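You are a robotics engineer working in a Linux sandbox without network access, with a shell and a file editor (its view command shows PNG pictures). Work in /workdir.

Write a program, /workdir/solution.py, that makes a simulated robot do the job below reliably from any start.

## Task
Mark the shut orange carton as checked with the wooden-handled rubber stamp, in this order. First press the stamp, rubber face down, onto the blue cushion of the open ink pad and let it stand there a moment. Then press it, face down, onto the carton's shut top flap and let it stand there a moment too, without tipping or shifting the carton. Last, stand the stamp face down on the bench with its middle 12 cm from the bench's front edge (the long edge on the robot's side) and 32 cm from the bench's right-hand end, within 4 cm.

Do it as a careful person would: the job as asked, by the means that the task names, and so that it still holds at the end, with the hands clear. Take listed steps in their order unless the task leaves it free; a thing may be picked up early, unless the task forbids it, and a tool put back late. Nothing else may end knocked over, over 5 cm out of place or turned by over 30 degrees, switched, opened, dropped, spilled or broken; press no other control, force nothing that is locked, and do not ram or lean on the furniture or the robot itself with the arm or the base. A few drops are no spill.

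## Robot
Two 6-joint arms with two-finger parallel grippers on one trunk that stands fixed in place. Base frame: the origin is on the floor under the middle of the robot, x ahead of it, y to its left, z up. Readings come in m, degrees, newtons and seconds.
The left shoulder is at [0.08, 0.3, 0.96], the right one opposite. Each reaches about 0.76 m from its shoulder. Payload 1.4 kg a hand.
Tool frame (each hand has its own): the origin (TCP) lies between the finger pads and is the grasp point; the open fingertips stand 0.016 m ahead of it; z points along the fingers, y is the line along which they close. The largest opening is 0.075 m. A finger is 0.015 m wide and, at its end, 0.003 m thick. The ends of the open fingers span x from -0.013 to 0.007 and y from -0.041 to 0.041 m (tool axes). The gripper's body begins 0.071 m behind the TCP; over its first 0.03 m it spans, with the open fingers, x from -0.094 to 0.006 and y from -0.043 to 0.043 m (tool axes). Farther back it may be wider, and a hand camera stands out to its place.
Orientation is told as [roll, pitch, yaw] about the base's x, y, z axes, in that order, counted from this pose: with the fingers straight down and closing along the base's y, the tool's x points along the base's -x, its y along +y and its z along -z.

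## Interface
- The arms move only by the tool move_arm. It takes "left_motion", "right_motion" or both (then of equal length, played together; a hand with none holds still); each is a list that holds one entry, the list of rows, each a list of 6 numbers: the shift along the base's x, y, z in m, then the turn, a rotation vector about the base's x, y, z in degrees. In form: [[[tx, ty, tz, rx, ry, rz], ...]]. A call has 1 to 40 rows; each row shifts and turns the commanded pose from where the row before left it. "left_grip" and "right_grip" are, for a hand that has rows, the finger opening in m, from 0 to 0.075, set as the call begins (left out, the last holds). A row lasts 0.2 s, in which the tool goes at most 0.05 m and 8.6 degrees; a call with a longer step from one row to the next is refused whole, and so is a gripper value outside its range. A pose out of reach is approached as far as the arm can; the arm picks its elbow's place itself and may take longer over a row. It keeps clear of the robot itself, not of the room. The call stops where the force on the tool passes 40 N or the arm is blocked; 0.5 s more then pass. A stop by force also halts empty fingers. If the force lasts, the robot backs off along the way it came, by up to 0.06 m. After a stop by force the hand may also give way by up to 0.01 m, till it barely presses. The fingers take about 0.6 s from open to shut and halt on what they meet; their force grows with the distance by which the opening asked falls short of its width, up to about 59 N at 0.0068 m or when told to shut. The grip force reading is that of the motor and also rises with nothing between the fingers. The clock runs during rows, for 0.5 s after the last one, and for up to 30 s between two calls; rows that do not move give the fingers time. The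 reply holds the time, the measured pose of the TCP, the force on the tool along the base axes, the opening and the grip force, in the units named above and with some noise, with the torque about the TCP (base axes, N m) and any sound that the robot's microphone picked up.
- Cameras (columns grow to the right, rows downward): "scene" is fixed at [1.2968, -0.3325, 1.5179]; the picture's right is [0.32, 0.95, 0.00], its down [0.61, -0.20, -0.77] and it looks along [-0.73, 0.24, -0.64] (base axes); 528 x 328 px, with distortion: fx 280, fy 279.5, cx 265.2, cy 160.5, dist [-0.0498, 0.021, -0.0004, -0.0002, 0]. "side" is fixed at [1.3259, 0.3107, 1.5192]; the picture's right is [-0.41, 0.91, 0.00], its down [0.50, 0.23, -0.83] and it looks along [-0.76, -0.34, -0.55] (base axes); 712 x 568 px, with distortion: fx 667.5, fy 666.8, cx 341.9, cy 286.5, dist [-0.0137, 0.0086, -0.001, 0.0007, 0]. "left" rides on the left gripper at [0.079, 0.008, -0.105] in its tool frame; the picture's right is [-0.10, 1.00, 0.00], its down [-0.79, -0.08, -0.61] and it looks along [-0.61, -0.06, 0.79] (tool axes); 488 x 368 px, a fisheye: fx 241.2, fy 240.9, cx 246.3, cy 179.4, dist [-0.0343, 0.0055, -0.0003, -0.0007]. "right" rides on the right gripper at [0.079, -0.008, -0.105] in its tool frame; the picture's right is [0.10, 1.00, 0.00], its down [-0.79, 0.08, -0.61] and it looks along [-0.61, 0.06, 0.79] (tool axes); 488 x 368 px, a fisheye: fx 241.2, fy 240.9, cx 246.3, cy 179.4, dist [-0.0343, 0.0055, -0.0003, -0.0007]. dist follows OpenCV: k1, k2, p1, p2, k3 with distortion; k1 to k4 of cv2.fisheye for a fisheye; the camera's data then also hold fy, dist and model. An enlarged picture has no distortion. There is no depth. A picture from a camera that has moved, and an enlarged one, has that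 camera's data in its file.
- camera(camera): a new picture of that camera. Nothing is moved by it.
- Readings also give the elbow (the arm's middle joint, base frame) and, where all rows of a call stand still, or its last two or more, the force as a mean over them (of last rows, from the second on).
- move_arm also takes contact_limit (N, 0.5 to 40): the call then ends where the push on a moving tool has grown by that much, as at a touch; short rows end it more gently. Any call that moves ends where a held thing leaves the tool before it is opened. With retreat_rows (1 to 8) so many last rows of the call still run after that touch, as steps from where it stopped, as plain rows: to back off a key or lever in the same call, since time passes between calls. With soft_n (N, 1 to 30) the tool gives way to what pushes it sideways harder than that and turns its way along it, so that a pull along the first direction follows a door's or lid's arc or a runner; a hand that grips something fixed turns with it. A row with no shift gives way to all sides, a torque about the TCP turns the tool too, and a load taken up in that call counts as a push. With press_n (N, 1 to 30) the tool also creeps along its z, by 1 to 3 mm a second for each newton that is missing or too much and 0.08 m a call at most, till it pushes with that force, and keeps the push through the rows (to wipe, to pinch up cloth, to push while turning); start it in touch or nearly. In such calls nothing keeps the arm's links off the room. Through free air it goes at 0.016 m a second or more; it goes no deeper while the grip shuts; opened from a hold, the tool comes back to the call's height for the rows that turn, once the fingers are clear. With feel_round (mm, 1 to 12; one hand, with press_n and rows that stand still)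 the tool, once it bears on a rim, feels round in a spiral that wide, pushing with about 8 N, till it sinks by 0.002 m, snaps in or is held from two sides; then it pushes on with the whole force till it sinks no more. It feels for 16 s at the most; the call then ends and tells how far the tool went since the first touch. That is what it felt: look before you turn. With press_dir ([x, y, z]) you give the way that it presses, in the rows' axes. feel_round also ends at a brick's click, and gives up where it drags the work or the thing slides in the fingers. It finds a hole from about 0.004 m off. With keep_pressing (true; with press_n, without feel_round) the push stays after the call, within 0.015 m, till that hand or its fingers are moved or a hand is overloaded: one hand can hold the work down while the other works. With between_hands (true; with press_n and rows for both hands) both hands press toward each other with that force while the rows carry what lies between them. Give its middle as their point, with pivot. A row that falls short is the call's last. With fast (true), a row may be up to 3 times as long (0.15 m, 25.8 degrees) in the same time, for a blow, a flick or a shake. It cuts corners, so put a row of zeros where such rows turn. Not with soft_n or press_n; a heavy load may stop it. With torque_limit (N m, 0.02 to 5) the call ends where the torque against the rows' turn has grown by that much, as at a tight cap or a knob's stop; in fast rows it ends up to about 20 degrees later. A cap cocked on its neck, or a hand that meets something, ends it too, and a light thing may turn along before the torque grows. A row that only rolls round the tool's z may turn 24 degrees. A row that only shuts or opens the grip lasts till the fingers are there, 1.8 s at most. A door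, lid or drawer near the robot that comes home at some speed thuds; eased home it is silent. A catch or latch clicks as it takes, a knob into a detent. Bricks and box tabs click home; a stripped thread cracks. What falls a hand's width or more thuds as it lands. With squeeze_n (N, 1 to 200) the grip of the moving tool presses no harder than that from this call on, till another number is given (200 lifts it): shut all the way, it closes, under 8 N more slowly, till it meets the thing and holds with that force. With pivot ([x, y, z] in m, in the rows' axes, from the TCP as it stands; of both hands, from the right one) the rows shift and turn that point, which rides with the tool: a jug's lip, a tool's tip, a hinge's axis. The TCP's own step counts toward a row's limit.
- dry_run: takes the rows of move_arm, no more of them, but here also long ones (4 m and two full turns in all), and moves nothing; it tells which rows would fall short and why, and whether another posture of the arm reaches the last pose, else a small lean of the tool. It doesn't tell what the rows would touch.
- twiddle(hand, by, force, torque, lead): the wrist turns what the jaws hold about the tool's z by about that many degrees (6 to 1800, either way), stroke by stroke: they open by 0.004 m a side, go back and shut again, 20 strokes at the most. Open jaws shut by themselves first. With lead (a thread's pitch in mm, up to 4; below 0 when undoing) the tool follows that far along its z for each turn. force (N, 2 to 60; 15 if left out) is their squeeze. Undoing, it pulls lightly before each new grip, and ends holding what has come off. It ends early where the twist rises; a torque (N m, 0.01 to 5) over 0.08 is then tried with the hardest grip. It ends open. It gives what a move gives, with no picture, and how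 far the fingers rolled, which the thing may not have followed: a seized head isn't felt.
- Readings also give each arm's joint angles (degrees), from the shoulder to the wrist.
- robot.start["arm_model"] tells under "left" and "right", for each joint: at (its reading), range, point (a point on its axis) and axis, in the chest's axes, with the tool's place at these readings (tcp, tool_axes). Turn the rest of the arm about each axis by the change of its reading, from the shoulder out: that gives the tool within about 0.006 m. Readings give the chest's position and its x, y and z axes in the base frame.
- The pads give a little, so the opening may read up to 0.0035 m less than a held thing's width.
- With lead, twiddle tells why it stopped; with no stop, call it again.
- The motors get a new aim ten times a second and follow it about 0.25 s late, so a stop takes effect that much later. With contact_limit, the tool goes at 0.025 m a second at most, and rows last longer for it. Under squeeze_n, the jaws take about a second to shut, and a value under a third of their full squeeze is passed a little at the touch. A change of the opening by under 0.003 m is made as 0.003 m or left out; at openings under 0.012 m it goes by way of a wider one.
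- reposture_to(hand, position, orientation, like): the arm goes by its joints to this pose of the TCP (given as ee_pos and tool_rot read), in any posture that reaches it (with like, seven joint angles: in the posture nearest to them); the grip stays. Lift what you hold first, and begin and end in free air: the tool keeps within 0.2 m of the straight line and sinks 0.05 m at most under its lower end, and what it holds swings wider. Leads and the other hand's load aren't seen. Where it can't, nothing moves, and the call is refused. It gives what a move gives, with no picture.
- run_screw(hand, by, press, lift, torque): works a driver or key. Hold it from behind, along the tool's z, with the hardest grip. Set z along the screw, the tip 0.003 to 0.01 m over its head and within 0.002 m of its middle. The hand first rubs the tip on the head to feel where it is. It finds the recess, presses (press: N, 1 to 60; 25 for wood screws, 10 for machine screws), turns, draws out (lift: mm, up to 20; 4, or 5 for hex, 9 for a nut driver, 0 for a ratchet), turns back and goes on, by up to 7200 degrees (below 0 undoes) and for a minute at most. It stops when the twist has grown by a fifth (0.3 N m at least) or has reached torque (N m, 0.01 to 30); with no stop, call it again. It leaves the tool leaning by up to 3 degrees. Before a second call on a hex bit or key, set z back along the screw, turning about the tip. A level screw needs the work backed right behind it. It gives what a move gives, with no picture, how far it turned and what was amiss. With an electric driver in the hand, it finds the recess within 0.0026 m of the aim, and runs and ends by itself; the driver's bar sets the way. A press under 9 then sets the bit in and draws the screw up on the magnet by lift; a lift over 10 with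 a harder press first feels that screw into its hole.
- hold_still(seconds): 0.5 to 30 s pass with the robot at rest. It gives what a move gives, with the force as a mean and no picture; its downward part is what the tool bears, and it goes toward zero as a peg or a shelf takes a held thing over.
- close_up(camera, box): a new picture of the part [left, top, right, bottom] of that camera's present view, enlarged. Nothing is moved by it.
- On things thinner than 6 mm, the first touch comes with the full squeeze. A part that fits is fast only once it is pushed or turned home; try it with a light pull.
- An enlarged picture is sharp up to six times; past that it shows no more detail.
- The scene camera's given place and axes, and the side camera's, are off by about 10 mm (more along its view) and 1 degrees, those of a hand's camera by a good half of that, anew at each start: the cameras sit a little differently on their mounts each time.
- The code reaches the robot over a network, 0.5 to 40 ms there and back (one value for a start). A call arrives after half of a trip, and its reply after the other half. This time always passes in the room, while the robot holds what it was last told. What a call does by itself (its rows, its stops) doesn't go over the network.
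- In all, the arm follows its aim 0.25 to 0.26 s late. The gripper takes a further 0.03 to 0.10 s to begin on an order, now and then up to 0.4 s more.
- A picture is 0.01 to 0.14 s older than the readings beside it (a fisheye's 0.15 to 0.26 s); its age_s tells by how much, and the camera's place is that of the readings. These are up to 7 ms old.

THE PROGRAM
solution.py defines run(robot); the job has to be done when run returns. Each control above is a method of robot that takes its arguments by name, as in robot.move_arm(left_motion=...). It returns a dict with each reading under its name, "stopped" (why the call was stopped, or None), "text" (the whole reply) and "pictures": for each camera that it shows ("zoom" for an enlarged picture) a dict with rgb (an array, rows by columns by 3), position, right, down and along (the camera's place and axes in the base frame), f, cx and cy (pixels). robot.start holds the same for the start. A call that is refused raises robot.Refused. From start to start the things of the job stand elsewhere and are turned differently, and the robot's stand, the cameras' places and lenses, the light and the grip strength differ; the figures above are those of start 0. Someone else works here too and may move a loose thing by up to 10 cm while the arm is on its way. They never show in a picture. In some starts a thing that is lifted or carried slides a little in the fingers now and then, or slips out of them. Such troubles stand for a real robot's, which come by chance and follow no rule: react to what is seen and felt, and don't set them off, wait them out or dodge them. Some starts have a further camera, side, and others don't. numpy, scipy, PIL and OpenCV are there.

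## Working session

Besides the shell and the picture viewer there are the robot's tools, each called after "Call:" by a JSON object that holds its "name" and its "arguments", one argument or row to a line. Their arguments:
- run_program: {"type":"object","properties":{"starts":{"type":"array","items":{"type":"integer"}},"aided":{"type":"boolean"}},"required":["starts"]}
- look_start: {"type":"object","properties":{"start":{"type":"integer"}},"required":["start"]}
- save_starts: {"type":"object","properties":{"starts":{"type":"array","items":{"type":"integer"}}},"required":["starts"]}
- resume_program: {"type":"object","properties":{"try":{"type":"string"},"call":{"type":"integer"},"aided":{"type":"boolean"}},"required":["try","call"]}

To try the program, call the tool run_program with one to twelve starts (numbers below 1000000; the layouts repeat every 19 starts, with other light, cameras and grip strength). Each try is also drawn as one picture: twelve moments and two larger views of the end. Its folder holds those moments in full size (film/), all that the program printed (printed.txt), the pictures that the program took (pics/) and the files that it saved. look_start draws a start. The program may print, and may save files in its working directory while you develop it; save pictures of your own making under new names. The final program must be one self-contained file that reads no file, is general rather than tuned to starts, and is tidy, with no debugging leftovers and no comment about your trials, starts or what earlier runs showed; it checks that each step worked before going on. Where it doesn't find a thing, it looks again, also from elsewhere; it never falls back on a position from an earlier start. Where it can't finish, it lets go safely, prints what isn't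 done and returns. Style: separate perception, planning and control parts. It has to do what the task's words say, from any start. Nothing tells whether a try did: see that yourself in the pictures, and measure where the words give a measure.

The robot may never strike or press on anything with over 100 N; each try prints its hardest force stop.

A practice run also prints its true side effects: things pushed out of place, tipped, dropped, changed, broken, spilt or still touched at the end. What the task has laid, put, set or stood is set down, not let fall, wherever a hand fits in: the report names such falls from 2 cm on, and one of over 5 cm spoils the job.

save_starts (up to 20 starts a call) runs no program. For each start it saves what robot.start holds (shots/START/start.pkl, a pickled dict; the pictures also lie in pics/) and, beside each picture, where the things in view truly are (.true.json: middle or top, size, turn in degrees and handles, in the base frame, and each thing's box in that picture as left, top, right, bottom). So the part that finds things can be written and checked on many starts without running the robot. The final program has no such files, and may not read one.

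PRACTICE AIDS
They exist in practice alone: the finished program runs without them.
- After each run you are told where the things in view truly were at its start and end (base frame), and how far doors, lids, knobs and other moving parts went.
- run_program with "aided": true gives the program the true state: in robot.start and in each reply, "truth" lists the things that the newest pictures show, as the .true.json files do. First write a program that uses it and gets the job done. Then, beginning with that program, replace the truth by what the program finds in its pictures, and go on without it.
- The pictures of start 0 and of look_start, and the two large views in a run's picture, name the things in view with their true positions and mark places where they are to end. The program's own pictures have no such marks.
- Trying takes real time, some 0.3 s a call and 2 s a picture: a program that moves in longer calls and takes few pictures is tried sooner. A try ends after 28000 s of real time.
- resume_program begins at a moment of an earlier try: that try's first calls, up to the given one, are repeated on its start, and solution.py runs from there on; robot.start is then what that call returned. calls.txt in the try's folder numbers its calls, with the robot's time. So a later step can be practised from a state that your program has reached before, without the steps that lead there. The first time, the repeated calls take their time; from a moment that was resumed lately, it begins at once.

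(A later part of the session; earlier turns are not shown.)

View /workdir/runs/023_start107/film.png

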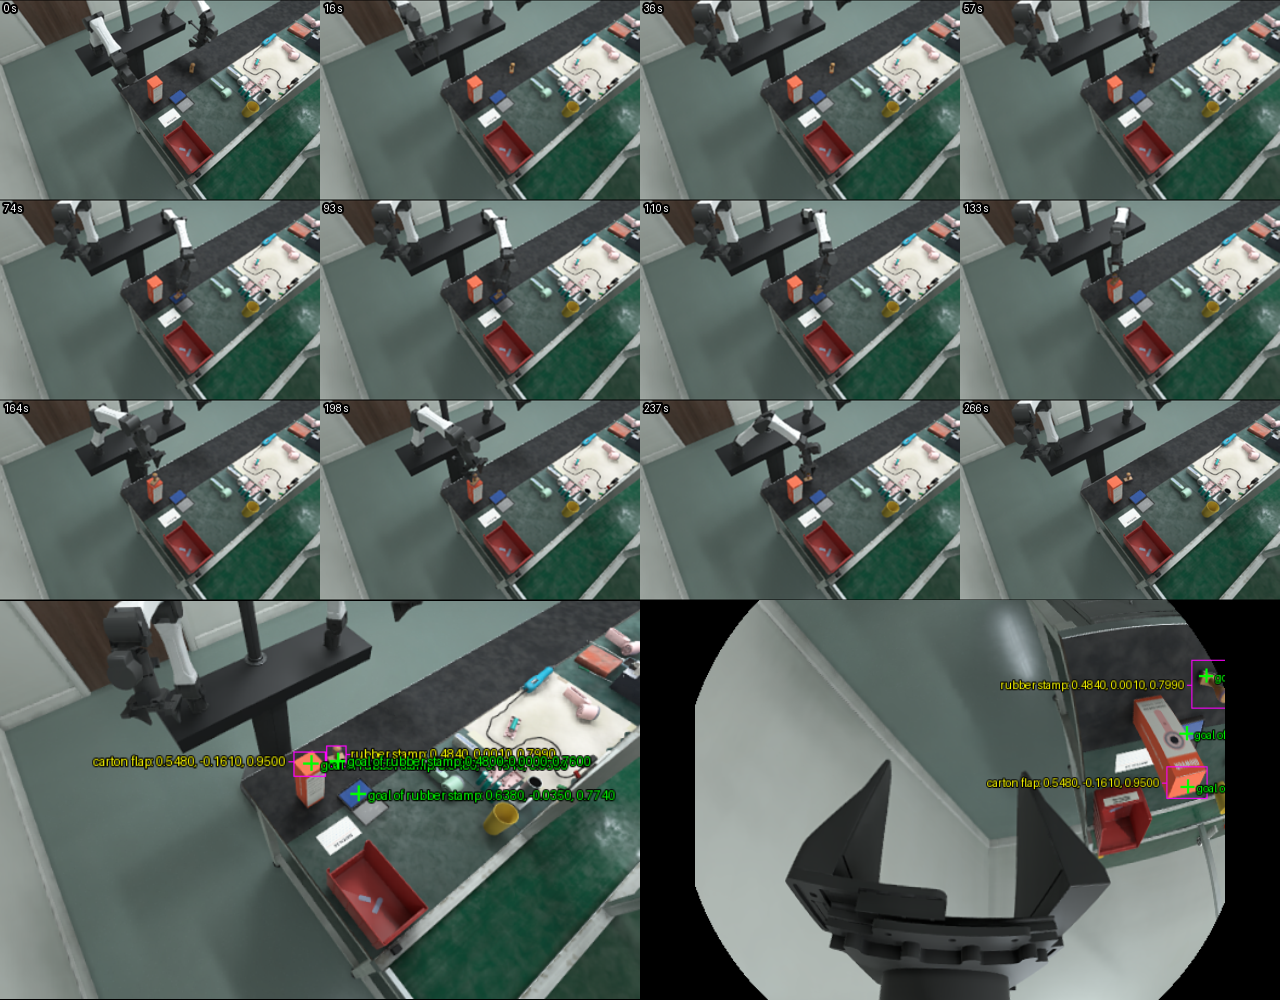

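```bash
cd /workdir && sed -n 420,1000p solution.py
```

```text
        order = cv2.convexHull(flat[i].astype(np.float32), returnPoints=False)[:, 0]
        order = np.r_[order, order[0]]
        along = picture.focal[0] * np.r_[0, np.cumsum(np.linalg.norm(np.diff(flat[i][order], axis=0), axis=1))]
        ring = np.array([np.interp(np.arange(0, along[-1] + 4, 2.5) % along[-1], along, c) for c in part[order].T]).T
        local = seen.place(ring)
        uv, _ = picture.pixels(local)
        shows = picture.sample(picture.hidden, local)[1]
        for j in set(range(len(STAMP.parts))) - {i}:
            shows &= picture.focal[0] * outside_hull(flat[j], local[:, :2] / np.maximum(local[:, 2:], 0.01)) > 1
        points.append(ring[1:-1][shows[1:-1]])
        normals.append(unit((uv[2:] - uv[:-2])[:, ::-1] * [1, -1] + 1e-9)[shows[1:-1]])
    return np.vstack(points), np.vstack(normals)


def nearest_edges(picture, uv, normals, reach):
    """How far along each normal the likeliest edge of the picture lies, and how clear it is (0 to 1)."""
    offsets = np.arange(-2.5 * reach - 1.5, 2.5 * reach + 1.6, 0.5)
    across = (uv[:, None] + offsets[:, None] * normals[:, None]).astype(np.float32)
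    tones = cv2.remap(picture.tones, across[..., 0], across[..., 1], cv2.INTER_LINEAR, borderMode=cv2.BORDER_REPLICATE)
    contrast = np.linalg.norm(tones[:, 4:] - tones[:, :-4], axis=-1)
    before, here, after = contrast[:, :-2], contrast[:, 1:-1], contrast[:, 2:]
    places = offsets[3:-3] + 0.25 * (after - before) / np.maximum(2 * here - before - after, 1e-6)
    clear = np.where((here >= before) & (here > after), here ** 2 / (here ** 2 + 0.06 ** 2), 0)
    best = np.arange(len(uv)), (clear * np.exp(-0.5 * (offsets[3:-3] / reach) ** 2)).argmax(1)
    return np.where(clear[best] > 0, places[best], 0), clear[best]


def snap_stamp(picture, varied, spread, x, handle_weight):
    """From x on, the parameters of varied that lay the stamp's outline on the picture's edges, and how well."""
    for reach in (6, 4, 3, 2, 1.5, 1.5):
        points, normals = stamp_contour(picture, varied(x))
        if len(points) < 25:
            return x, 0.0
        uv = picture.project(varied(x).place(points))[0]
        offsets, clear = nearest_edges(picture, uv, normals, reach)
        slopes = np.array([((picture.project(varied(x + step).place(points))[0] - uv) * normals).sum(1)
                           for step in 1e-4 * np.eye(6)]).T / 1e-4
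        weights = clear / (1 + (2 * offsets / reach) ** 2) / reach ** 2
        normal = slopes.T @ (weights[:, None] * slopes) + np.diag(spread ** -2)
        x = x + np.linalg.solve(normal, slopes.T @ (weights * offsets) - x / spread ** 2)
    wood, in_view = picture.sample(picture.mask(STAMP), picture.pose.local(varied(x).place(STAMP_WOOD)))
    score = np.average(clear * np.exp(-0.5 * offsets ** 2), weights=np.where(points[:, 2] > 0.019, handle_weight, 1))
    return x, score * (in_view.any() and wood[in_view].mean() > 0.5)


def track_stamp(picture, guess, turns, shifts, axes=np.eye(3), handle_weight=1):
    """The stamp's pose, and how well it fits, near a guess that is uncertain by so much in these axes.

    This goes by the picture's edges: seen from close by, label and ink break up the wood's colour.
    """
    knob = guess.place(KNOB)
    spread = np.r_[turns, shifts]

    def varied(x):
        return guess.turned(axes @ x[:3], knob).shifted(axes @ x[3:])

    def best_of(starts):
        return max((snap_stamp(picture, varied, spread, x, handle_weight) for x in starts), key=lambda fit: fit[1])

    outline = outline_near(picture, STAMP, guess, max(shifts))
    by_colour = [robust_fit(lambda x: outline.misfit(varied(x)), spread)] if outline else []
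    best, score = best_of([np.zeros(6)] + by_colour)
    scatter = np.random.default_rng(0)
    for _ in range(4):
        if score < GOOD_FIT:
            best, score = best_of([best, *scatter.normal(0, 0.8 * spread, (12, 6))])
    best, score = best_of([best, *(best + 0.004 * np.vstack([np.eye(6)[3:], -np.eye(6)[3:]]))])
    return varied(best), score


def find_resting_stamp(picture, guess, shift):
    """The pose of the stamp at rest, or None. Its handle counts most, as other things may hide its block."""
    pose, score = track_stamp(picture, guess, np.array([2, 2, 7]) * DEG, [shift] * 3, handle_weight=3)
    return pose if score > FAIR_FIT else None


def find_held_stamp(picture, guess):
    """The held stamp's pose or None. If it has slid, then most likely round the line between the finger pads."""
    pose, score = track_stamp(picture, guess, np.array([3, 3, 3]) * DEG, [0.004, 0.002, 0.004], picture.tool.rot)
    if score < GOOD_FIT:
        slid = track_stamp(picture, guess, np.array([7, 22, 7]) * DEG, [0.006, 0.002, 0.006], picture.tool.rot)
        pose, score = slid if slid[1] > score + 0.03 else (pose, score)
    return pose if score > FAIR_FIT else None


@dataclass
class Sighting:
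    outline: Outline
    pose: Pose
    rest: Pose
    score: float

    @property
    def middle(self):
        return self.pose.place(self.outline.shape.middle)


def detect(picture, shape, height):
    """All that looks like the shape at rest on a bench of this height, anywhere in the picture."""
    joined = cv2.morphologyEx(picture.mask(shape), cv2.MORPH_CLOSE, np.ones((5, 5), np.uint8))
    count, labels, stats, centres = cv2.connectedComponentsWithStats(joined)
    sightings = []
    for label in 1 + np.argsort(-stats[1:count, cv2.CC_STAT_AREA])[:8]:
        ray = picture.pose.rot @ picture.rays(centres[label])
        outline = outline_of(picture, shape, (labels == label) & (picture.mask(shape) > 0))
        if outline is None or ray[2] > -0.15:
            continue
        for rest in shape.rests:
            middle = picture.pose.pos + ray * (height + rest.place(shape.middle)[2] - picture.pose.pos[2]) / ray[2]
            extent = np.linalg.norm(np.ptp(outline.points, axis=0)) * np.linalg.norm(middle - picture.pose.pos)
            extent /= picture.focal[0] * np.linalg.norm(np.ptp(np.vstack(shape.parts), axis=0))
            if 0.25 < extent < 1.5 and ((middle[:2] > WORK_AREA[0]) & (middle[:2] < WORK_AREA[1])).all():
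                sightings += sight(outline, rest, middle)
    return sightings


def sight(outline, rest, middle):
    """The best fit of an outline's shape, resting so and turned any way, near this point."""
    shape, tried = outline.shape, []
    spread = ((0.08, 0.08, 0.015), 2.5 * DEG, 1.0)
    for yaw in np.arange(0, 180 if rest.lean < 0.1 else 360, 45) * DEG:
        rot = spin("z", yaw) @ rest.rot
        pose = fit_pose(outline, Pose(middle - rot @ shape.middle, rot), *spread, FIT_SCALES[2:7])
        tried.append((np.minimum(np.abs(outline.misfit(pose)), 4).mean(), pose))
    pose = min(tried, key=lambda entry: entry[0])[1]
    whole = outline_of(outline.picture, shape, outline.picture.patches_at(shape, pose, 4))
    if whole is None:
        return []
    pose = fit_pose(whole, pose, *spread, FIT_SCALES[4:])
    score = whole.score(pose)
    plausible = abs(pose.place(shape.middle)[2] - middle[2]) < 0.07 and pose.rot[2] @ rest.rot[2] > np.cos(25 * DEG)
    return [Sighting(whole, pose, rest, score)] if score > 0.5 and plausible else []


def agreeing(sightings):
    """The largest set of sightings, one a picture, that put the thing in one place; the best first."""
    def weight(sighting):
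        return sighting.score ** 3 * min(1.0, np.sqrt(sighting.outline.patch.sum() / 400))

    def same(one, other):
        return one.rest is other.rest and np.linalg.norm(one.middle - other.middle) < 0.08

    groups = []
    for seed in sightings:
        members = sorted((other for other in sightings if same(seed, other)), key=weight)
        groups.append(sorted({id(s.outline.picture): s for s in members}.values(), key=weight, reverse=True))
    return max(groups, key=lambda group: sum(map(weight, group)), default=[])


def at_rest(group, height):
    """The pose of a thing exactly at rest where these sightings, the best first, put it."""
    best, middle = group[0], group[0].outline.shape.middle
    left_over = best.pose.rot @ best.rest.rot.T
    rot = spin("z", np.arctan2(left_over[1, 0], left_over[0, 0])) @ best.rest.rot
    place = np.r_[np.median([s.middle[:2] for s in group], 0), height + best.rest.place(middle)[2]]
    return Pose(place - rot @ middle, rot)


def adjust(pictures, groups, height, skew_spread):
    """Fit the things, the bench's height and the cameras' errors to all sightings at once.

    The pictures' poses are corrected in place. Returns the things' poses, the bench's height and,
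    for each hand, the turn (in tool axes) by which it truly stands off the pose that was assumed.
    A stamp that is found where the pad is, is raised onto it.
    """
    starts = {shape: at_rest(group, height) for shape, group in groups.items()}
    spread = [0.03] + [skew_spread] * 6 + [0.1, 0.1, 0.5] * len(groups)
    for picture in pictures:
        spread += [0.5 * DEG] * 3 + [0.004] * 3 if picture.hand else [1.0 * DEG] * 3 + [0.01] * 3

    def unpack(x):
        skews = dict(zip(HANDS, x[1:7].reshape(2, 3)))
        things = {shape: pose.turned(yaw * UP, pose.place(shape.middle)).shifted([dx, dy, x[0]])
                  for (shape, pose), (dx, dy, yaw) in zip(starts.items(), x[7:7 + 3 * len(starts)].reshape(-1, 3))}
        cameras = {}
        for picture, error in zip(pictures, x[7 + 3 * len(starts):].reshape(-1, 6)):
            skew = picture.tool.rot @ skews[picture.hand] if picture.hand else 0
            pivot = (picture.tool or picture.pose).pos
            cameras[picture] = picture.pose.turned(error[:3] + skew, pivot).shifted(error[3:])
        return things, skews, cameras

    def misfit(x):
        things, _, cameras = unpack(x)
        return np.concatenate([s.outline.misfit(things[shape], cameras[s.outline.picture])
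                               for shape, group in groups.items() for s in group])

    x = robust_fit(misfit, spread)
    things, skews, cameras = unpack(x)
    for picture, pose in cameras.items():
        picture.pose = pose
    if STAMP in things and CUSHION in things and things[STAMP].pos[2] < height + 0.1:
        over = things[CUSHION].local(things[STAMP].place(np.outer([0, 1], KNOB)))
        if (np.abs(over[:, :2]) < [0.056, 0.04]).all(1).any():
            things[STAMP] = things[STAMP].shifted(CUSHION.rests[0].pos)
    return things, height + x[0], skews


def find_corner(pictures, height, inside):
    """The bench's front right corner (x runs back, y runs left), or None; inside is a point on the bench."""
    step = 0.003
    grid = bench_grid(step, height)
    edges = np.zeros((2,) + grid.shape[:2])
    for picture in pictures:
        local = picture.pose.local(grid)
        light, seen = picture.sample(np.log(picture.colour[..., 1] + 0.02), local)
        bare = picture.sample(picture.bare_bench(), local)[0] & seen
        for axis in (0, 1):
            rise = np.roll(light, 1, axis) - np.roll(light, -1, axis)
            valid = np.roll(bare, -3, axis) & np.roll(bare, -8, axis) & np.roll(seen, 2, axis)
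            edges[axis] += np.clip(rise, -0.4, 0.4) * valid
    edges = ndimage.gaussian_filter(edges, (0, 1, 1))
    outward = np.arange(-0.45, -0.02, step)
    along = (np.arange(-0.05, 0.4, 0.01), np.arange(-0.1, 0.15, 0.005))
    best, best_strength = None, 0.0
    for yaw in np.arange(-20, 20.1, 0.5) * DEG:
        frame = level_pose([inside[0], inside[1], height], yaw)
        found, strengths = [], []
        for axis in (0, 1):
            lines = outward[:, None, None] * frame.rot[:2, axis] + along[axis][:, None] * frame.rot[:2, 1 - axis]
            cells = np.moveaxis((frame.pos[:2] + lines - WORK_AREA[0]) / step, -1, 0)
            profile = ndimage.map_coordinates(edges[axis], cells, order=1).mean(1)
            found.append(outward[profile.argmax()])
            strengths.append(profile.max())
        if min(strengths) > 0.15 and sum(strengths) > best_strength:
            best, best_strength = Pose(frame.place(found + [0]), frame.rot), sum(strengths)
    return best


class Clutter:
    """Room above the bench that no picture shows to be empty, as a field of distances."""
    STEP = 0.01
    TALLEST = 0.14

    def __init__(self, pictures, height):
        self.origin = np.r_[WORK_AREA[0], height]
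        levels = np.arange(0, 2 * self.TALLEST, self.STEP)
        voxels = bench_grid(self.STEP, height)[:, :, None] + levels[:, None] * UP
        taken = np.broadcast_to(levels <= self.TALLEST, voxels.shape[:3]).copy()
        for picture in pictures:
            low = picture.bare_bench() | (picture.mask(CUSHION) > 0) | (picture.mask(STAMP) > 0)
            low = cv2.morphologyEx(low.astype(np.uint8), cv2.MORPH_CLOSE, np.ones((3, 3), np.uint8))
            clear, seen = picture.sample(cv2.erode(low, np.ones((3, 3), np.uint8)), picture.pose.local(voxels))
            taken &= ~(seen & (clear > 0))
        standing = np.logical_and.accumulate(taken[:, :, 1:], axis=2)
        standing = ndimage.binary_opening(np.dstack([standing[:, :, :1], standing]), np.ones((2, 1, 1)))
        self.field = ndimage.distance_transform_edt(~standing) * self.STEP

    def distance(self, points):
        cells = np.moveaxis((points - self.origin) / self.STEP, -1, 0)
        return ndimage.map_coordinates(self.field, cells, order=1, mode="nearest")


def find_mount(picture, given):
    """A hand camera's true pose on its tool, from the open fingertips against something bright, or None."""
    grey = cv2.GaussianBlur(picture.rgb.astype(np.float32).mean(2), (0, 0), 1)
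    dark = (grey < (np.median(grey) + np.percentile(grey, 3)) / 2).astype(np.uint8)
    count, labels, stats, centres = cv2.connectedComponentsWithStats(dark)
    fingers = [i for i in range(1, count) if stats[i, cv2.CC_STAT_AREA] > 0.01 * dark.size
               and 0 < stats[i, cv2.CC_STAT_TOP] and (labels[-1] == i).any()]
    if len(fingers) != 2:
        return None
    tips = []
    for label in sorted(fingers, key=lambda i: centres[i, 0]):
        rows, columns = np.nonzero(labels == label)
        tips.append([columns[rows <= rows.min() + 4].mean(), rows.min()])
    across = [np.eye(3) - np.outer(ray, ray) for ray in picture.rays(tips) @ given.rot.T]
    place = np.linalg.solve(sum(across), sum(a @ tip for a, tip in zip(across, FINGERTIPS)))
    miss = max(np.linalg.norm(a @ (tip - place)) for a, tip in zip(across, FINGERTIPS))
    return Pose(place, given.rot) if miss < 0.0015 and np.linalg.norm(place - given.pos) < 0.035 else None


# ======================================================================================
# Planning
# ======================================================================================

JOINTS = [0, 1, 3, 4, 5, 6]                          # of the seven readings; the third never moves
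GRIP_POINT = np.array([-0.0065, 0.0, 0.001])         # where the knob's middle is held, in tool axes
WIDE_OPEN, KNOB_WIDTH = 0.075, 0.031
BASE, TRUNK = level_pose(np.zeros(3)), box(0.14, 0.42, 0.0, 0.92)
< truncated lines 280-303 >
...ht + 5 * DEG
        self.skew = np.eye(3)
        self.mount = self.read(start).inverse() @ camera_pose(start["pictures"][hand])

    def read(self, readings):
        rot = Rotation.from_euler("xyz", readings[f"{self.hand}_tool_rot"], degrees=True).as_matrix()
        return Pose(np.array(readings[f"{self.hand}_ee_pos"], float), rot @ FINGERS_DOWN @ self.skew)

    def chain(self, joints):
        """The elbow, the forearm's end, the wrist's centre with its axes, and the tool."""
        q = np.moveaxis(np.asarray(joints), -1, 0)
        swing = spin("z", -q[0])
        upper, fore, wrist = (swing @ spin("y", pitch)
                              for pitch in (q[1], q[1] + q[2] - self.straight, q[1] + q[2] + q[3] - np.pi))
        elbow = self.base + self.shoulder * swing[..., 0] + self.upper * upper[..., 2]
        end = elbow + self.fore * fore[..., 2]
        centre = end - self.WRIST * wrist[..., 2]
        rot = wrist @ spin("x", q[4] - np.pi / 2) @ FINGERS_DOWN @ spin("z", -q[5])
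        return elbow, end, Pose(centre, wrist), Pose(centre + rot @ self.TCP, rot @ self.skew)

    def tool(self, joints):
        return self.chain(joints)[-1]

    def solve(self, tool, least_bend=0.0):
        """The joint angles for tool poses; out of reach, they lie beyond the joints' ranges.

        A pose that needs a straighter elbow than least_bend is drawn in on the level.
        """
        rot = tool.rot @ self.skew.T
        centre = tool.pos - rot @ self.TCP - self.base
        swing = np.arctan2(centre[..., 1], centre[..., 0])
        rot = spin("z", -swing) @ rot
        side = np.arcsin(np.clip(rot[..., 1, 2], -1, 1))
        tilt = np.arctan2(rot[..., 0, 2], -rot[..., 2, 2])
        rest = np.swapaxes(spin("y", -tilt) @ spin("x", side) @ FINGERS_DOWN, -1, -2) @ rot
        out = np.hypot(centre[..., 0], centre[..., 1]) - self.shoulder - self.WRIST * np.sin(tilt)
        up = centre[..., 2] + self.WRIST * np.cos(tilt)
        squares, product = self.upper ** 2 + self.fore ** 2, 2 * self.upper * self.fore
        out = np.minimum(out, np.sqrt(np.maximum(squares + product * np.cos(least_bend) - up ** 2, 0)))
        bend = np.arccos(np.clip((out ** 2 + up ** 2 - squares) / product, -1, 1))
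        lift = np.arctan2(out, up) - np.arctan2(self.fore * np.sin(bend), self.upper + self.fore * np.cos(bend))
        elbow = bend + self.straight
        return np.stack([-swing, lift, elbow, np.pi - tilt - lift - elbow, side + np.pi / 2,
                         -np.arctan2(rest[..., 1, 0], rest[..., 1, 1])], -1)

    def nearest(self, tool):
        """Joint angles well within range that keep the tool poses' height, and their place and turn if they can."""
        for _ in range(5):
            joints = np.clip(self.solve(tool, 18 * DEG), self.low + 6 * DEG, self.high - 6 * DEG)
            tool = Pose(tool.pos, self.tool(joints).rot)
        return joints

    def margins(self, joints):
        """How far each joint is from its limits; for the elbow, each millimetre of reach left counts as 1.3 degrees."""
        margins = np.minimum(joints - self.low, self.high - joints)
        reach_left = (self.upper + self.fore) * (1 - np.cos((joints[..., 2] - self.straight) / 2))
        margins[..., 2] = np.minimum(margins[..., 2], 1300 * DEG * (reach_left - 0.004))
        return margins

    def rise_rates(self, joints, point):
        """How fast a point of the tool rises as each joint turns."""
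        return (self.tool(joints + 1e-4 * np.eye(6)).place(point)[:, 2] - self.tool(joints).place(point)[2]) / 1e-4

    def spheres(self, joints, opening, stamp=None):
        """Centres and radii of balls that cover the hand, the forearm and a held stamp (in tool axes)."""
        camera = np.array([0.083, 0.008 if self.hand == "left" else -0.008, -0.111])
        balls = [(*camera, 0.02), (0.03, 0, -0.135, 0.02), (-0.044, 0, -0.125, 0.035)]
        for side in (-1, 1):
            y = side * opening / 2
            balls += [(-0.003, y + side * 0.002, 0.007, 0.01), (-0.01, y + side * 0.008, -0.02, 0.017),
                      (-0.03, y + side * 0.008, -0.052, 0.033), (-0.044, side * 0.025, -0.085, 0.045)]
        if stamp is not None:
            balls += [(*stamp.place([x, 0, 0.018]), 0.018) for x in (-0.018, 0.018)]
        balls = np.array(balls)
        elbow, end, wrist, tool = self.chain(joints)
        links = np.stack([wrist.pos, wrist.place([0.05, 0, 0]), end, 0.7 * end + 0.3 * elbow,
                          0.4 * end + 0.6 * elbow, elbow], -2)
        return np.concatenate([tool.place(balls[:, :3]), links], -2), np.r_[balls[:, 3], 0.04, 0.04, [0.05] * 4]


def box_distance(corners, pose, points):
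    low, high = corners.min(0), corners.max(0)
    beyond = np.abs(pose.local(points) - (low + high) / 2) - (high - low) / 2
    return np.linalg.norm(np.maximum(beyond, 0), axis=-1) + np.minimum(beyond.max(-1), 0)


@dataclass
class Scene:
    """What is known of the bench. A stamp that is in a hand is not among the things."""
    things: dict
    height: float
    corner: Pose = None
    clutter: Clutter = None
    overview: Picture = None     # the scene camera's picture of all this

    def on_bench(self, from_front, from_end):
        return np.r_[self.corner.place([from_front, from_end, 0])[:2], self.height]

    def crowding(self, centres, radii, berth, mind_stamp=True):
        """0 where the balls keep a berth all round, 1 for each thing they touch, and more if they cut in."""
        gaps = [(centres[..., 2] - self.height, 1), (box_distance(TRUNK, BASE, centres), 1)]
        for shape, corners, care in ((CARTON, CARTON.parts[0], 1.5), (CUSHION, PAD_CASE, 0.7),
                                     (STAMP, np.vstack(STAMP.parts), 1)):
            if shape in self.things and (mind_stamp or shape is not STAMP):
                gaps.append((box_distance(corners, self.things[shape], centres), care))
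        total = sum(np.maximum(0, 1 - (gap - radii).min(-1) / (care * berth)) ** 2 for gap, care in gaps)
        if self.clutter:
            total = total + 0.3 * np.clip(1 - (self.clutter.distance(centres) - radii).min(-1) / berth, 0, 1.6) ** 2
        return total

    def free_spots(self):
        """Bare places near the robot where the stamp can wait for another grasp."""
        spots = np.array([self.on_bench(x, y) for x in (0.07, 0.14, 0.21) for y in np.arange(0.08, 0.6, 0.08)])
        free = np.linalg.norm(spots - self.on_bench(FROM_FRONT, FROM_END), axis=1) > 0.075
        free &= self.clutter.distance(spots + 0.01 * UP) > 0.055
        free &= box_distance(PAD_CASE, self.things[CUSHION], spots) > 0.045
        free &= box_distance(CARTON.parts[0], self.things[CARTON], spots) > 0.07
        return [level_pose(spot) for spot in spots[free]]


@dataclass(eq=False)
class Station:
    """Somewhere the stamp is stood: on a thing, or on the bench."""
    task: str
    thing: Shape
    force: float         # newtons with which it is pressed down
    leeway: float        # how far off the middle it may stand
    regrasp_cost: float

    def place(self, scene):
        return scene.things[self.thing] if self.thing else level_pose(scene.on_bench(FROM_FRONT, FROM_END))

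    def miss(self, scene, offset=0.0):
        return np.linalg.norm((scene.things[STAMP].pos - offset - self.place(scene).pos)[:2])

    def yaw_costs(self, scene):
        off = np.abs((YAWS[:HALF] - self.place(scene).yaw + np.pi / 2) % np.pi - np.pi / 2)
        if self.thing is CUSHION:
            return np.where(off < 16 * DEG, (off / (10 * DEG)) ** 2, np.inf)
        return 0.3 * np.sin(2 * off) ** 2 * (self.thing is CARTON)


INK = Station("ink the stamp on the pad", CUSHION, 8.0, 0.01, 3.0)
MARK = Station("stamp the carton", CARTON, 8.0, 0.015, 12.0)
PUT_AWAY = Station("stand the stamp at its place on the bench", None, 0.0, 0.025, 0.0)
RELAY = Station("set the stamp down to take it anew", None, 0.0, 0.03, 0.0)


def stand_off(tool, share=1.0):
    """Where the open hand is clear of the knob, before and after a grasp."""
    return tool.shifted(share * (0.025 * UP - 0.045 * tool.rot[..., 2]))


def strain(scene, linkage, tools, opening, stamp=None, mind_stamp=False):
    """The cost of holding the tool at these poses: infinite out of reach or against something."""
    joints = linkage.solve(tools)
    margins = linkage.margins(joints)
    cost = np.full(joints.shape[:-1], np.inf)
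    within = (margins.min(-1) > 0) & (box_distance(TRUNK, BASE, (tools @ linkage.mount).pos) > CAMERA_BERTH)
    if within.any():
        joints, margins = joints[within], margins[within]
        centres, radii = linkage.spheres(joints, opening, stamp)
        crowding = scene.crowding(centres, radii, 0.025, mind_stamp)
        carton_gap = (box_distance(CARTON.parts[0], scene.things[CARTON], centres) - radii).min(-1)
        wary = 2.5 * np.maximum(0, 1 - carton_gap / 0.15) ** 2
        awkward = 0.25 * ((joints[:, 4] - np.pi / 2) ** 2 + joints[:, 5] ** 2)
        near_limit = sum(weight * (np.maximum(0, 1 - margins / (width * DEG)) ** 2).sum(-1)
                         for weight, width in ((4, 25), (10, 9)))
        clear = (crowding < 1.5) & (carton_gap > CARTON_BERTH)
        cost[within] = np.where(clear, 8 * crowding + wary + awkward + near_limit, np.inf)
    return cost


def grasp_costs(scene, linkage, tools):
    """The cost of having the knob between the fingers at these poses, with the ways in and out."""
    slant = 0.6 * (1 + tools.rot[..., 2, 2]) + 3 * tools.rot[..., 2, 1] ** 2
    return (slant + 0.6 * strain(scene, linkage, tools, WIDE_OPEN)
            + 0.2 * strain(scene, linkage, tools.shifted(0.025 * UP), KNOB_WIDTH)
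            + 0.2 * strain(scene, linkage, stand_off(tools), WIDE_OPEN))


def tools_at(knob, axes):
    return Pose(knob - axes @ GRIP_POINT, axes)


GRASPS = tools_at(KNOB, np.array([hand_axes(0, tilt * DEG, roll * DEG)
                                  for tilt in (*range(-60, 50, 10), *range(50, 76, 5))
                                  for roll in ((0, -25, 25) if tilt > 40 else (0,))]))


@dataclass
class Option:
    """One place to stand the stamp next, with its costs."""
    station: Station
    place: Pose
    reach: np.ndarray    # by grasp and hand's heading
    rest: np.ndarray     # of all that follows, by grasp, stamp's turn in the hand, and stamp's yaw


class Itinerary:
    """The cheapest ways through the stations that are left, for each grasp and each turn of the stamp in it.

    The grasps are those of GRASPS for either hand, and then the special ones: (linkage, tool poses in the
    stamp's axes). A grasp can be changed where the stamp stands on the pad or on a free spot of the bench.
    """

    def __init__(self, scene, stations, linkages, special=()):
        self.scene = scene
        self.groups = [(linkage, GRASPS) for linkage in linkages] + list(special)
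        self.grasps = [(linkage, tools[i]) for linkage, tools in self.groups for i in range(len(tools.pos))]
        self.usual = len(linkages) * len(GRASPS.pos)
        spots = [(spot, self.reach(spot)) for spot in scene.free_spots()]
        self.holding = np.zeros((len(self.grasps), HALF))
        for station in reversed(stations):
            reach = self.reach(station.place(scene))
            rest = np.minimum(self.holding[:, :, None], station.regrasp_cost + self.afresh(reach))
            self.options = [Option(station, station.place(scene), reach, rest + station.yaw_costs(scene))]
            self.holding = self.cheapest(self.options)
            self.options += [Option(RELAY, spot, reach, np.broadcast_to(RELAY_COST + self.afresh(reach), rest.shape))
                             for spot, reach in spots]
            self.holding = self.cheapest(self.options)

    def reach(self, place):
        stamps = level_pose(place.pos, YAWS)
        return np.vstack([grasp_costs(self.scene, linkage, stamps @ tools[:, None]) for linkage, tools in self.groups])

    @staticmethod
    def by_turn_and_yaw(reach):
        folded = np.minimum(reach[:, :HALF], reach[:, HALF:])
        return folded[:, np.add.outer(np.arange(HALF), np.arange(HALF)) % HALF]

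    def afresh(self, reach):
        """The cost to finish with a new grasp of the stamp standing there, by its yaw."""
        return (self.by_turn_and_yaw(reach) + self.holding[:, :, None])[:self.usual].min((0, 1))

    def cheapest(self, options):
        return np.min([(self.by_turn_and_yaw(option.reach) + option.rest).min(2) for option in options], 0)


def lying_grasps(scene, linkage, stamp):
    """Tool poses that pinch the knob of a lying stamp, and their costs.

    The hand and its camera's view keep clear of the stamp's block. If need be, the fingers may brush the pad.
    """
    along = np.arctan2(stamp.rot[1, 2], stamp.rot[0, 2])
    axes = np.array([hand_axes(along + turned * DEG, tilt * DEG)
                     for turned in (-20, -10, 0, 10, 20, 160, 170, 180, 190, 200) for tilt in range(-60, 61, 10)])
    tools = tools_at(stamp.place(KNOB) - 0.002 * axes[..., 2], axes)
    centres, radii = linkage.spheres(linkage.solve(tools), WIDE_OPEN)
    view = np.linspace(stamp.place(KNOB), (tools @ linkage.mount).pos, 20, axis=1)
    without_pad = replace(scene, things={CARTON: scene.things[CARTON]})
    costs = np.minimum(grasp_costs(scene, linkage, tools), 10 + grasp_costs(without_pad, linkage, tools))
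    usable = (np.isfinite(costs) & ((box_distance(STAMP.parts[0], stamp, centres) - radii).min(-1) > 0)
              & (box_distance(STAMP.parts[0], stamp, view).min(-1) > 0.003))
    return tools[usable], costs[usable]


def choose_grasp(scene, stations, linkages, present=None):
    """The arm and tool pose with which to take the stamp, or None; present is a pair that is already there."""
    stamp = scene.things[STAMP]
    standing = stamp.lean < 45 * DEG
    if standing:
        special = [(present[0], present[1][None], [0.0])] if present else []
    else:
        special = [(linkage, *lying_grasps(scene, linkage, stamp)) for linkage in linkages]
    plan = Itinerary(scene, stations, linkages, [(linkage, stamp.inverse() @ tools) for linkage, tools, _ in special])
    rests = iter(np.minimum(plan.holding[plan.usual:, 0], np.inf if standing else LAYING_COST))
    choices = [(linkage, tools[i], cost + next(rests))
               for linkage, tools, costs in special for i, cost in enumerate(costs)]
    if standing:
        turns = (np.arange(len(YAWS)) - round(stamp.yaw / YAWS[1])) % HALF
        costs = (plan.reach(stamp) + plan.holding[:, turns])[:plan.usual] + INK.regrasp_cost * bool(present)
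        grasp, heading = np.unravel_index(costs.argmin(), costs.shape)
        linkage, tool = plan.grasps[grasp]
        choices.append((linkage, level_pose(stamp.pos, YAWS[heading]) @ tool, costs.min()))
    return min((choice for choice in choices if np.isfinite(choice[2])), key=lambda choice: choice[2], default=None)


def choose_placing(scene, stations, linkages, holder, in_hand):
```

```bash
cd /workdir && sed -n 697,725p solution.py; echo ......; sed -n 1000,1300p solution.py
```

```text
WIDE_OPEN, KNOB_WIDTH = 0.075, 0.031
BASE, TRUNK = level_pose(np.zeros(3)), box(0.14, 0.42, 0.0, 0.92)
CARTON_BERTH = 0.015                                 # no part of an arm comes closer: they sag and are read amiss
CAMERA_BERTH = 0.055                                 # the robot keeps a hand's camera about so far from its trunk
BESIDE_CARTON = box(0.1, 0.1, -0.19, 0.0)            # the carton tips easily, so it is better passed above
YAWS = np.arange(0, 360, 5) * DEG
HALF = len(YAWS) // 2                                # the stamp is the same after half a turn
RELAY_COST, LAYING_COST = 8.0, 40.0                  # of standing or of laying the stamp down for a new grasp


class Linkage:
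    """One arm's kinematics. Its tool poses are the true ones: as read, turned by the hand's skew."""
    WRIST = 0.074
    TCP = np.array([0.044, 0.0, 0.166])              # from the wrist's centre

    def __init__(self, start, hand):
        model = start["arm_model"][hand]
        points = np.array(model["point"])[JOINTS] + start["chest position"]
        upper, fore = np.diff(points[1:4], axis=0)
        self.hand = hand
        self.base = np.r_[points[0, :2], points[1, 2]]
        self.shoulder = np.linalg.norm(points[1] - self.base)
        self.upper, self.fore = np.linalg.norm(upper), np.linalg.norm(fore)
        self.straight = model["at"][JOINTS[2]] * DEG - np.arccos(unit(upper) @ unit(fore))
        self.low, self.high = np.array(model["range"])[JOINTS].T * DEG
        self.low[2] = self.straight + 5 * DEG
        self.skew = np.eye(3)
        self.mount = self.read(start).inverse() @ camera_pose(start["pictures"][hand])

......
def choose_placing(scene, stations, linkages, holder, in_hand):
    """The station at which to stand the held stamp next and the stamp's pose there, or None."""
    plan = Itinerary(scene, stations, linkages, [(holder, in_hand.inverse()[None])])
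    choices = []
    for option in plan.options:
        costs = option.reach[-1] + np.tile(option.rest[-1, 0], 2)
        if np.isfinite(costs.min()):
            choices.append((option.station, level_pose(option.place.pos, YAWS[costs.argmin()]), costs.min()))
    return min(choices, key=lambda choice: choice[2], default=None)


def choose_laying(scene, linkage, in_hand):
    """The tool pose that sets the held stamp on its last place as nearly upright as the grasp allows."""
    tools = tools_at(np.zeros(3), (spin("z", YAWS) @ GRASPS.rot[:, None]).reshape(-1, 3, 3))
    stamps = tools @ in_hand
    lowest = stamps.place(np.vstack(STAMP_SOLID))[..., 2].min(-1)
    tools = tools.shifted(PUT_AWAY.place(scene).pos - np.outer(lowest, UP))
    return tools[np.argmin(grasp_costs(scene, linkage, tools) - 30 * stamps.rot[:, 2, 2])]


def choose_viewpoint(scene, linkage, near, points, steep, picture, opening, stamp):
    """Joint angles, a little above and behind a tool pose, from which the hand's camera sees the points well.

    A steeper view counts as better up to a sine of steep. The picture, any one of that camera, tells which
    pixels the hand and its load hide.
    """
    ahead = unit(near.rot @ [-0.61, 0, 0.79] * [1, 1, 0] + 1e-6)
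    left = np.cross(UP, ahead)
    poses = [near.turned(dip * DEG * left, near.pos).shifted(up * UP - back * ahead + aside * left)
             for dip in (-10, 0, 10, 20, 30) for up in (0.05, 0.08, 0.11) for back in (0, 0.04, 0.08, 0.12)
             for aside in (-0.06, -0.03, 0, 0.03, 0.06)]
    tools = Pose(np.array([pose.pos for pose in poses]), np.array([pose.rot for pose in poses]))
    cameras = tools @ linkage.mount
    local = (points - cameras.pos[:, None]) @ cameras.rot
    seen = np.mean([picture.sample(picture.hidden, local + [0, slack, 0])[1].mean(1) for slack in (-0.008, 0.008)], 0)
    steepness = np.minimum(unit(cameras.pos - points.mean(0))[:, 2], steep)
    turned = np.linalg.norm(turn_vector(tools.rot @ near.rot.T), axis=1)
    away = np.linalg.norm(tools.pos - near.pos, axis=1) + 0.2 * turned
    costs = 0.3 * strain(scene, linkage, tools, opening, stamp, True) - 6 * seen - 3 * steepness + 10 * away
    return linkage.solve(tools[costs.argmin()]) if np.isfinite(costs.min()) else linkage.nearest(stand_off(near))


def choose_route(scene, linkage, start, goal, opening, stamp=None):
    """Joint angles to pass through, raised and drawn back as far as it takes to keep clear of things."""
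    def detours(joints):
        tool = linkage.tool(joints)
        inward = unit((linkage.base - tool.pos) * [1, 1, 0])
        shifts = [up * UP + back * inward for up in (0.02, 0.06, 0.12, 0.19, 0.26) for back in (0, 0.07, 0.14)]
        return np.vstack([joints, linkage.nearest(tool.shifted(np.array(shifts)))])

    def cost(one, other):
        centres, radii = linkage.spheres(np.linspace(one, other, 16, axis=-2), opening, stamp)
        steps = np.linalg.norm(np.diff(centres, axis=-3), axis=-1).max(-1)
        crowding = scene.crowding(centres, radii, 0.035) ** 2
        toll = 100 * crowding
        if CARTON in scene.things:
            gap = (box_distance(BESIDE_CARTON, scene.things[CARTON], centres) - radii).min(-1)
            toll = toll + 2 * np.clip(1 - gap / 0.035, 0, 1)
        return (steps * (1 + toll[..., 1:] + toll[..., :-1])).sum(-1)

    first, last = detours(start), detours(goal)
    costs = cost(start, first)[:, None] + cost(*np.broadcast_arrays(first[:, None], last[None])) + cost(last, goal)
    i, j = np.unravel_index(costs.argmin(), costs.shape)
    return [first[i], last[j], goal]

# ======================================================================================
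# Control
# ======================================================================================

STIFFNESS = np.array([80.0, 80.0, 80.0, 10.0, 10.0, 10.0])            # of the joints, N m a radian
FRICTION = np.array([0.15, 0.45, 0.35, 0.35, 0.28, 0.28]) * DEG       # a joint trails its aim by this at least
ROW_SHIFT, ROW_TURN, MOST_ROWS = 0.045, 8 * DEG, 40
SQUEEZE, TOUCH = 40.0, 3.5                           # newtons
LET_GO = 0.052                                       # the opening that leaves the knob free
DEEPEST_AIM = 0.068                                  # below the tool; much more counts as a blocked arm
MOMENT = 2.0                                         # seconds
MOST_SETBACKS, MOST_ROUNDS = 10, 9

# Hand poses above all that stands on the bench: position, heading and tilt in degrees.
PARKED = {"left": ((0.27, 0.44, 1.07), 30, 20), "right": ((0.27, -0.44, 1.07), -30, 20)}
FACING_WALL = {"left": [((0.45, 0.18, 1.1), -20, 65), ((0.42, 0.33, 1.14), 5, 80), ((0.4, 0.1, 1.14), -45, 75)],
               "right": [((0.42, -0.33, 1.12), -5, 65), ((0.45, -0.18, 1.14), 20, 80), ((0.38, -0.42, 1.14), -35, 75)]}
LOOKOUTS = {"left": [((0.34, 0.22, 1.07), -20, 14), ((0.4, 0.17, 1.11), -25, 27)],
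            "right": [((0.3, -0.3, 1.07), 10, 14), ((0.35, -0.22, 1.11), 30, 25)]}
MORE_LOOKOUTS = {"left": [((0.38, 0.38, 1.1), 10, 22), ((0.46, 0.04, 1.12), -20, 35)],
                 "right": [((0.4, -0.36, 1.1), 15, 22), ((0.33, -0.04, 1.1), 35, 22)]}


class Setback(Exception):
    """A step went otherwise than meant. The job then looks round and goes on from what it finds."""


class Replan(Setback):
    """A step can't go on as planned, but where the things are is still known."""


class Arm:
    """Moves one arm by its joint angles, and keeps track of what it was last told."""

    def __init__(self, robot, hand):
        self.robot, self.hand = robot, hand
        self.linkage = Linkage(robot.start, hand)
        self.readings = robot.start
        self.aim, self.aim_is_exact = self.joints, False
        self.calibrated = False
        self.offset = np.zeros(3)                    # of its own reckoning, near the stamp's last place
        self.stamp = None                            # a held stamp's pose in tool axes

    @property
    def tool(self):
        return self.linkage.read(self.readings)

    @property
    def joints(self):
        return self.linkage.solve(self.tool)

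    @property
    def opening(self):
        return self.readings[f"{self.hand}_gripper_width"]

    @property
    def face_height(self):
        return (self.tool @ self.stamp).pos[2]

    def posed(self, position, heading, tilt):
        return self.linkage.nearest(Pose(np.array(position), hand_axes(heading * DEG, tilt * DEG) @ self.linkage.skew))

    def picture(self, data):
        picture = Picture(data, self.tool @ self.linkage.mount, self.hand, self.tool)
        picture.hide(gripper_parts(self.opening), self.tool)
        return picture

    def look(self):
        return self.picture(self.robot.camera(camera=self.hand)["pictures"][self.hand])

    def check(self):
        stopped = self.readings["stopped"]
        if stopped or "out of reach" in self.readings["text"]:
            self.aim, self.aim_is_exact = self.joints, False
        if self.stamp is not None and self.opening < 0.01:
            self.stamp = None
            raise Setback("the stamp has slipped out of the fingers")
        if stopped:
            raise Setback(f"the {self.hand} arm was stopped: {stopped}")

    def play(self, rows, **options):
        for first in range(0, len(rows), MOST_ROWS):
            self.readings = self.robot.move_arm(
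                **{f"{self.hand}_motion": [rows[first:first + MOST_ROWS].tolist()]}, **options)
            self.check()

    def move(self, *waypoints, pace=1.0):
        """Pass through these joint angles, easing in and out."""
        def steps(joints):
            tools = self.linkage.tool(joints)
            return np.diff(tools.pos, axis=0), turn_vector(tools.rot[1:] @ np.swapaxes(tools.rot[:-1], 1, 2))

        corners = np.vstack([self.aim, *waypoints])
        path = np.linspace(corners[:-1], corners[1:], 20, axis=1).reshape(-1, 6)
        shifts, turns = steps(path)
        effort = np.hypot(np.linalg.norm(shifts, axis=1) / ROW_SHIFT, np.linalg.norm(turns, axis=1) / ROW_TURN)
        effort = np.r_[0, np.cumsum(effort + 1e-9)]
        phase = np.linspace(0, 1, 2 + int(1.5 * effort[-1] / pace))
        eased = effort[-1] * phase ** 2 * (3 - 2 * phase)
        shifts, turns = steps(np.array([np.interp(eased, effort, angles) for angles in path.T]).T)
        self.aim = corners[-1]
        self.play(np.vstack([np.c_[shifts, turns / DEG], np.zeros(6)]))

    def make_aim_exact(self):
        """Rows are steps from the robot's own aim, which only an absolute move makes known. For free air."""
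        if not self.aim_is_exact:
            tool = self.linkage.tool(self.aim)
            turned = Rotation.from_matrix(tool.rot @ self.linkage.skew.T @ FINGERS_DOWN).as_euler("xyz", degrees=True)
            self.readings = self.robot.reposture_to(
                hand=self.hand, position=tool.pos.tolist(), orientation=turned.tolist(),
                like=np.insert(self.aim / DEG, 2, 0).tolist())
            self.aim_is_exact = True
            self.check()

    def lead(self, goal):
        """The aim that brings the joints to these angles against their friction."""
        way = np.sign(goal - self.joints)
        lag = np.clip(way * (self.aim - self.joints), FRICTION, 4 * FRICTION)
        return np.where(np.abs(goal - self.joints) > 0.07 * DEG, goal + way * lag, self.aim)

    def reach(self, tool, within=0.002, pace=0.3):
        """Bring the tool itself, not just its aim, to a pose close by."""
        goal = self.linkage.solve(tool)
        if (goal < self.linkage.low - 2 * DEG).any() or (goal > self.linkage.high).any():
            raise Replan(f"the {self.hand} arm can't reach far enough")
        for _ in range(3):
            miss = self.tool.inverse() @ tool
            if np.linalg.norm(miss.pos * [0.7, 1, 0.7]) < within and np.linalg.norm(turn_vector(miss.rot)) < DEG:
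                break
            self.move(self.lead(goal), pace=pace)

    def rise(self, height, pace=0.4):
        """Go straight up, drawing in only where the arm's reach ends."""
        self.move(*self.linkage.nearest(self.tool.shifted(np.outer([0.25, 0.5, 0.75, 1], height * UP))), pace=pace)

    def open(self, opening):
        self.stamp = None
        self.play(np.zeros((3, 6)), **{f"{self.hand}_grip": opening})

    def shut(self):
        """Close the fingers. Their jolt frees the joints, so the aim is first set to where they are."""
        self.move(self.joints)
        self.play(np.zeros((8, 6)), **{f"{self.hand}_grip": 0.0}, squeeze_n=SQUEEZE)

    def lift(self):
        start = self.tool.pos[2]
        self.rise(0.06)
        if self.tool.pos[2] < start + 0.025:
            raise Setback("the stamp doesn't come up")

    def wait(self, seconds):
        self.readings = self.robot.hold_still(seconds=seconds)
        self.check()

    def yielding(self):
        """The change of aim with which the stamp presses one newton harder straight down, and how far
        that would lower it in free air. Merely aiming lower would also shove it sideways."""
        rates = self.linkage.rise_rates(self.joints, self.stamp.pos)
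        return -rates / STIFFNESS, (rates ** 2 / STIFFNESS).sum()

    def bears(self):
        """Whether the held stamp stands on something: it takes a light push without sinking."""
        per_newton, give = self.yielding()
        start, force, step = self.face_height, 0.0, 0.004
        primed = self.lead(self.joints + 0.3 * per_newton) - 0.3 * per_newton
        while force < TOUCH:
            force = min(TOUCH, force + step / give)
            self.move(primed + force * per_newton, pace=0.2)
            if start - self.face_height > 0.0055:
                return False
            step *= 1.4
        return True

    def touch_down(self, tool, gap, deepest):
        """Lower the stamp from a gap above where this tool pose would set it, till it bears."""
        face = (tool @ self.stamp).pos[2]
        while gap > -deepest:
            self.reach(tool.shifted(gap * UP), pace=0.2)
            if self.bears():
                return
            gap = min(self.face_height - face + 0.001, gap - 0.003)
        raise Setback("there is nothing under the stamp")

    def press(self, force):
        """Press the standing stamp down for a moment, then ease off."""
        per_newton, give = self.yielding()
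        depth = self.tool.pos[2] - self.linkage.tool(self.aim).pos[2]
        more = min(force - TOUCH, (DEEPEST_AIM - depth) / give)
        if force:
            self.move(self.aim + max(more, 0) * per_newton, pace=0.3)
            self.wait(MOMENT)
        self.move(self.joints + 0.4 * per_newton, pace=0.4)


class Job:
    def __init__(self, robot):
        self.robot = robot
        self.arms = {hand: Arm(robot, hand) for hand in HANDS}
        self.linkages = [arm.linkage for arm in self.arms.values()]
        self.scene = Scene({}, USUAL_BENCH_HEIGHT)
        self.todo = [INK, MARK, PUT_AWAY]
        self.busy = None                             # the arm that holds the stamp or has its fingers round it
        self.carton_stands = True
        self.troubles = (Setback, robot.Refused, ValueError, cv2.error)      # the last two: a fit that broke down

    @property
    def holding(self):
        return self.busy is not None and self.busy.stamp is not None

    # ---- getting about

    def travel(self, arm, goal):
        route = choose_route(self.scene, arm.linkage, arm.aim, goal, arm.opening, arm.stamp)
        arm.move(*route, pace=1.0 if arm.stamp is None else 0.7)

    def park(self, arm):
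        goal = arm.posed(*(PARKED[arm.hand] if arm.stamp is None else LOOKOUTS[arm.hand][-1]))
        if np.abs(goal - arm.aim).max() > DEG:
            self.travel(arm, goal)
        arm.make_aim_exact()

    def withdraw(self):
        """Take the open hand away from the standing stamp."""
        arm, self.busy = self.busy, None
        arm.open(WIDE_OPEN)
        arm.move(*(arm.linkage.nearest(stand_off(arm.tool, share)) for share in (0.3, 0.7, 1.3)), pace=0.4)

    # ---- looking

    def calibrate(self, arm):
        """Find from the fingertips where the hand's camera truly sits."""
        arm.calibrated = True
        for pose in FACING_WALL[arm.hand]:
            self.travel(arm, arm.posed(*pose))
            uv, _ = arm.picture(self.robot.start["pictures"][arm.hand]).project(arm.tool.place(FINGERTIPS))
            data = self.zoom(arm.hand, uv.min(0) - [35, 45], uv.max(0) + [35, 50])
```

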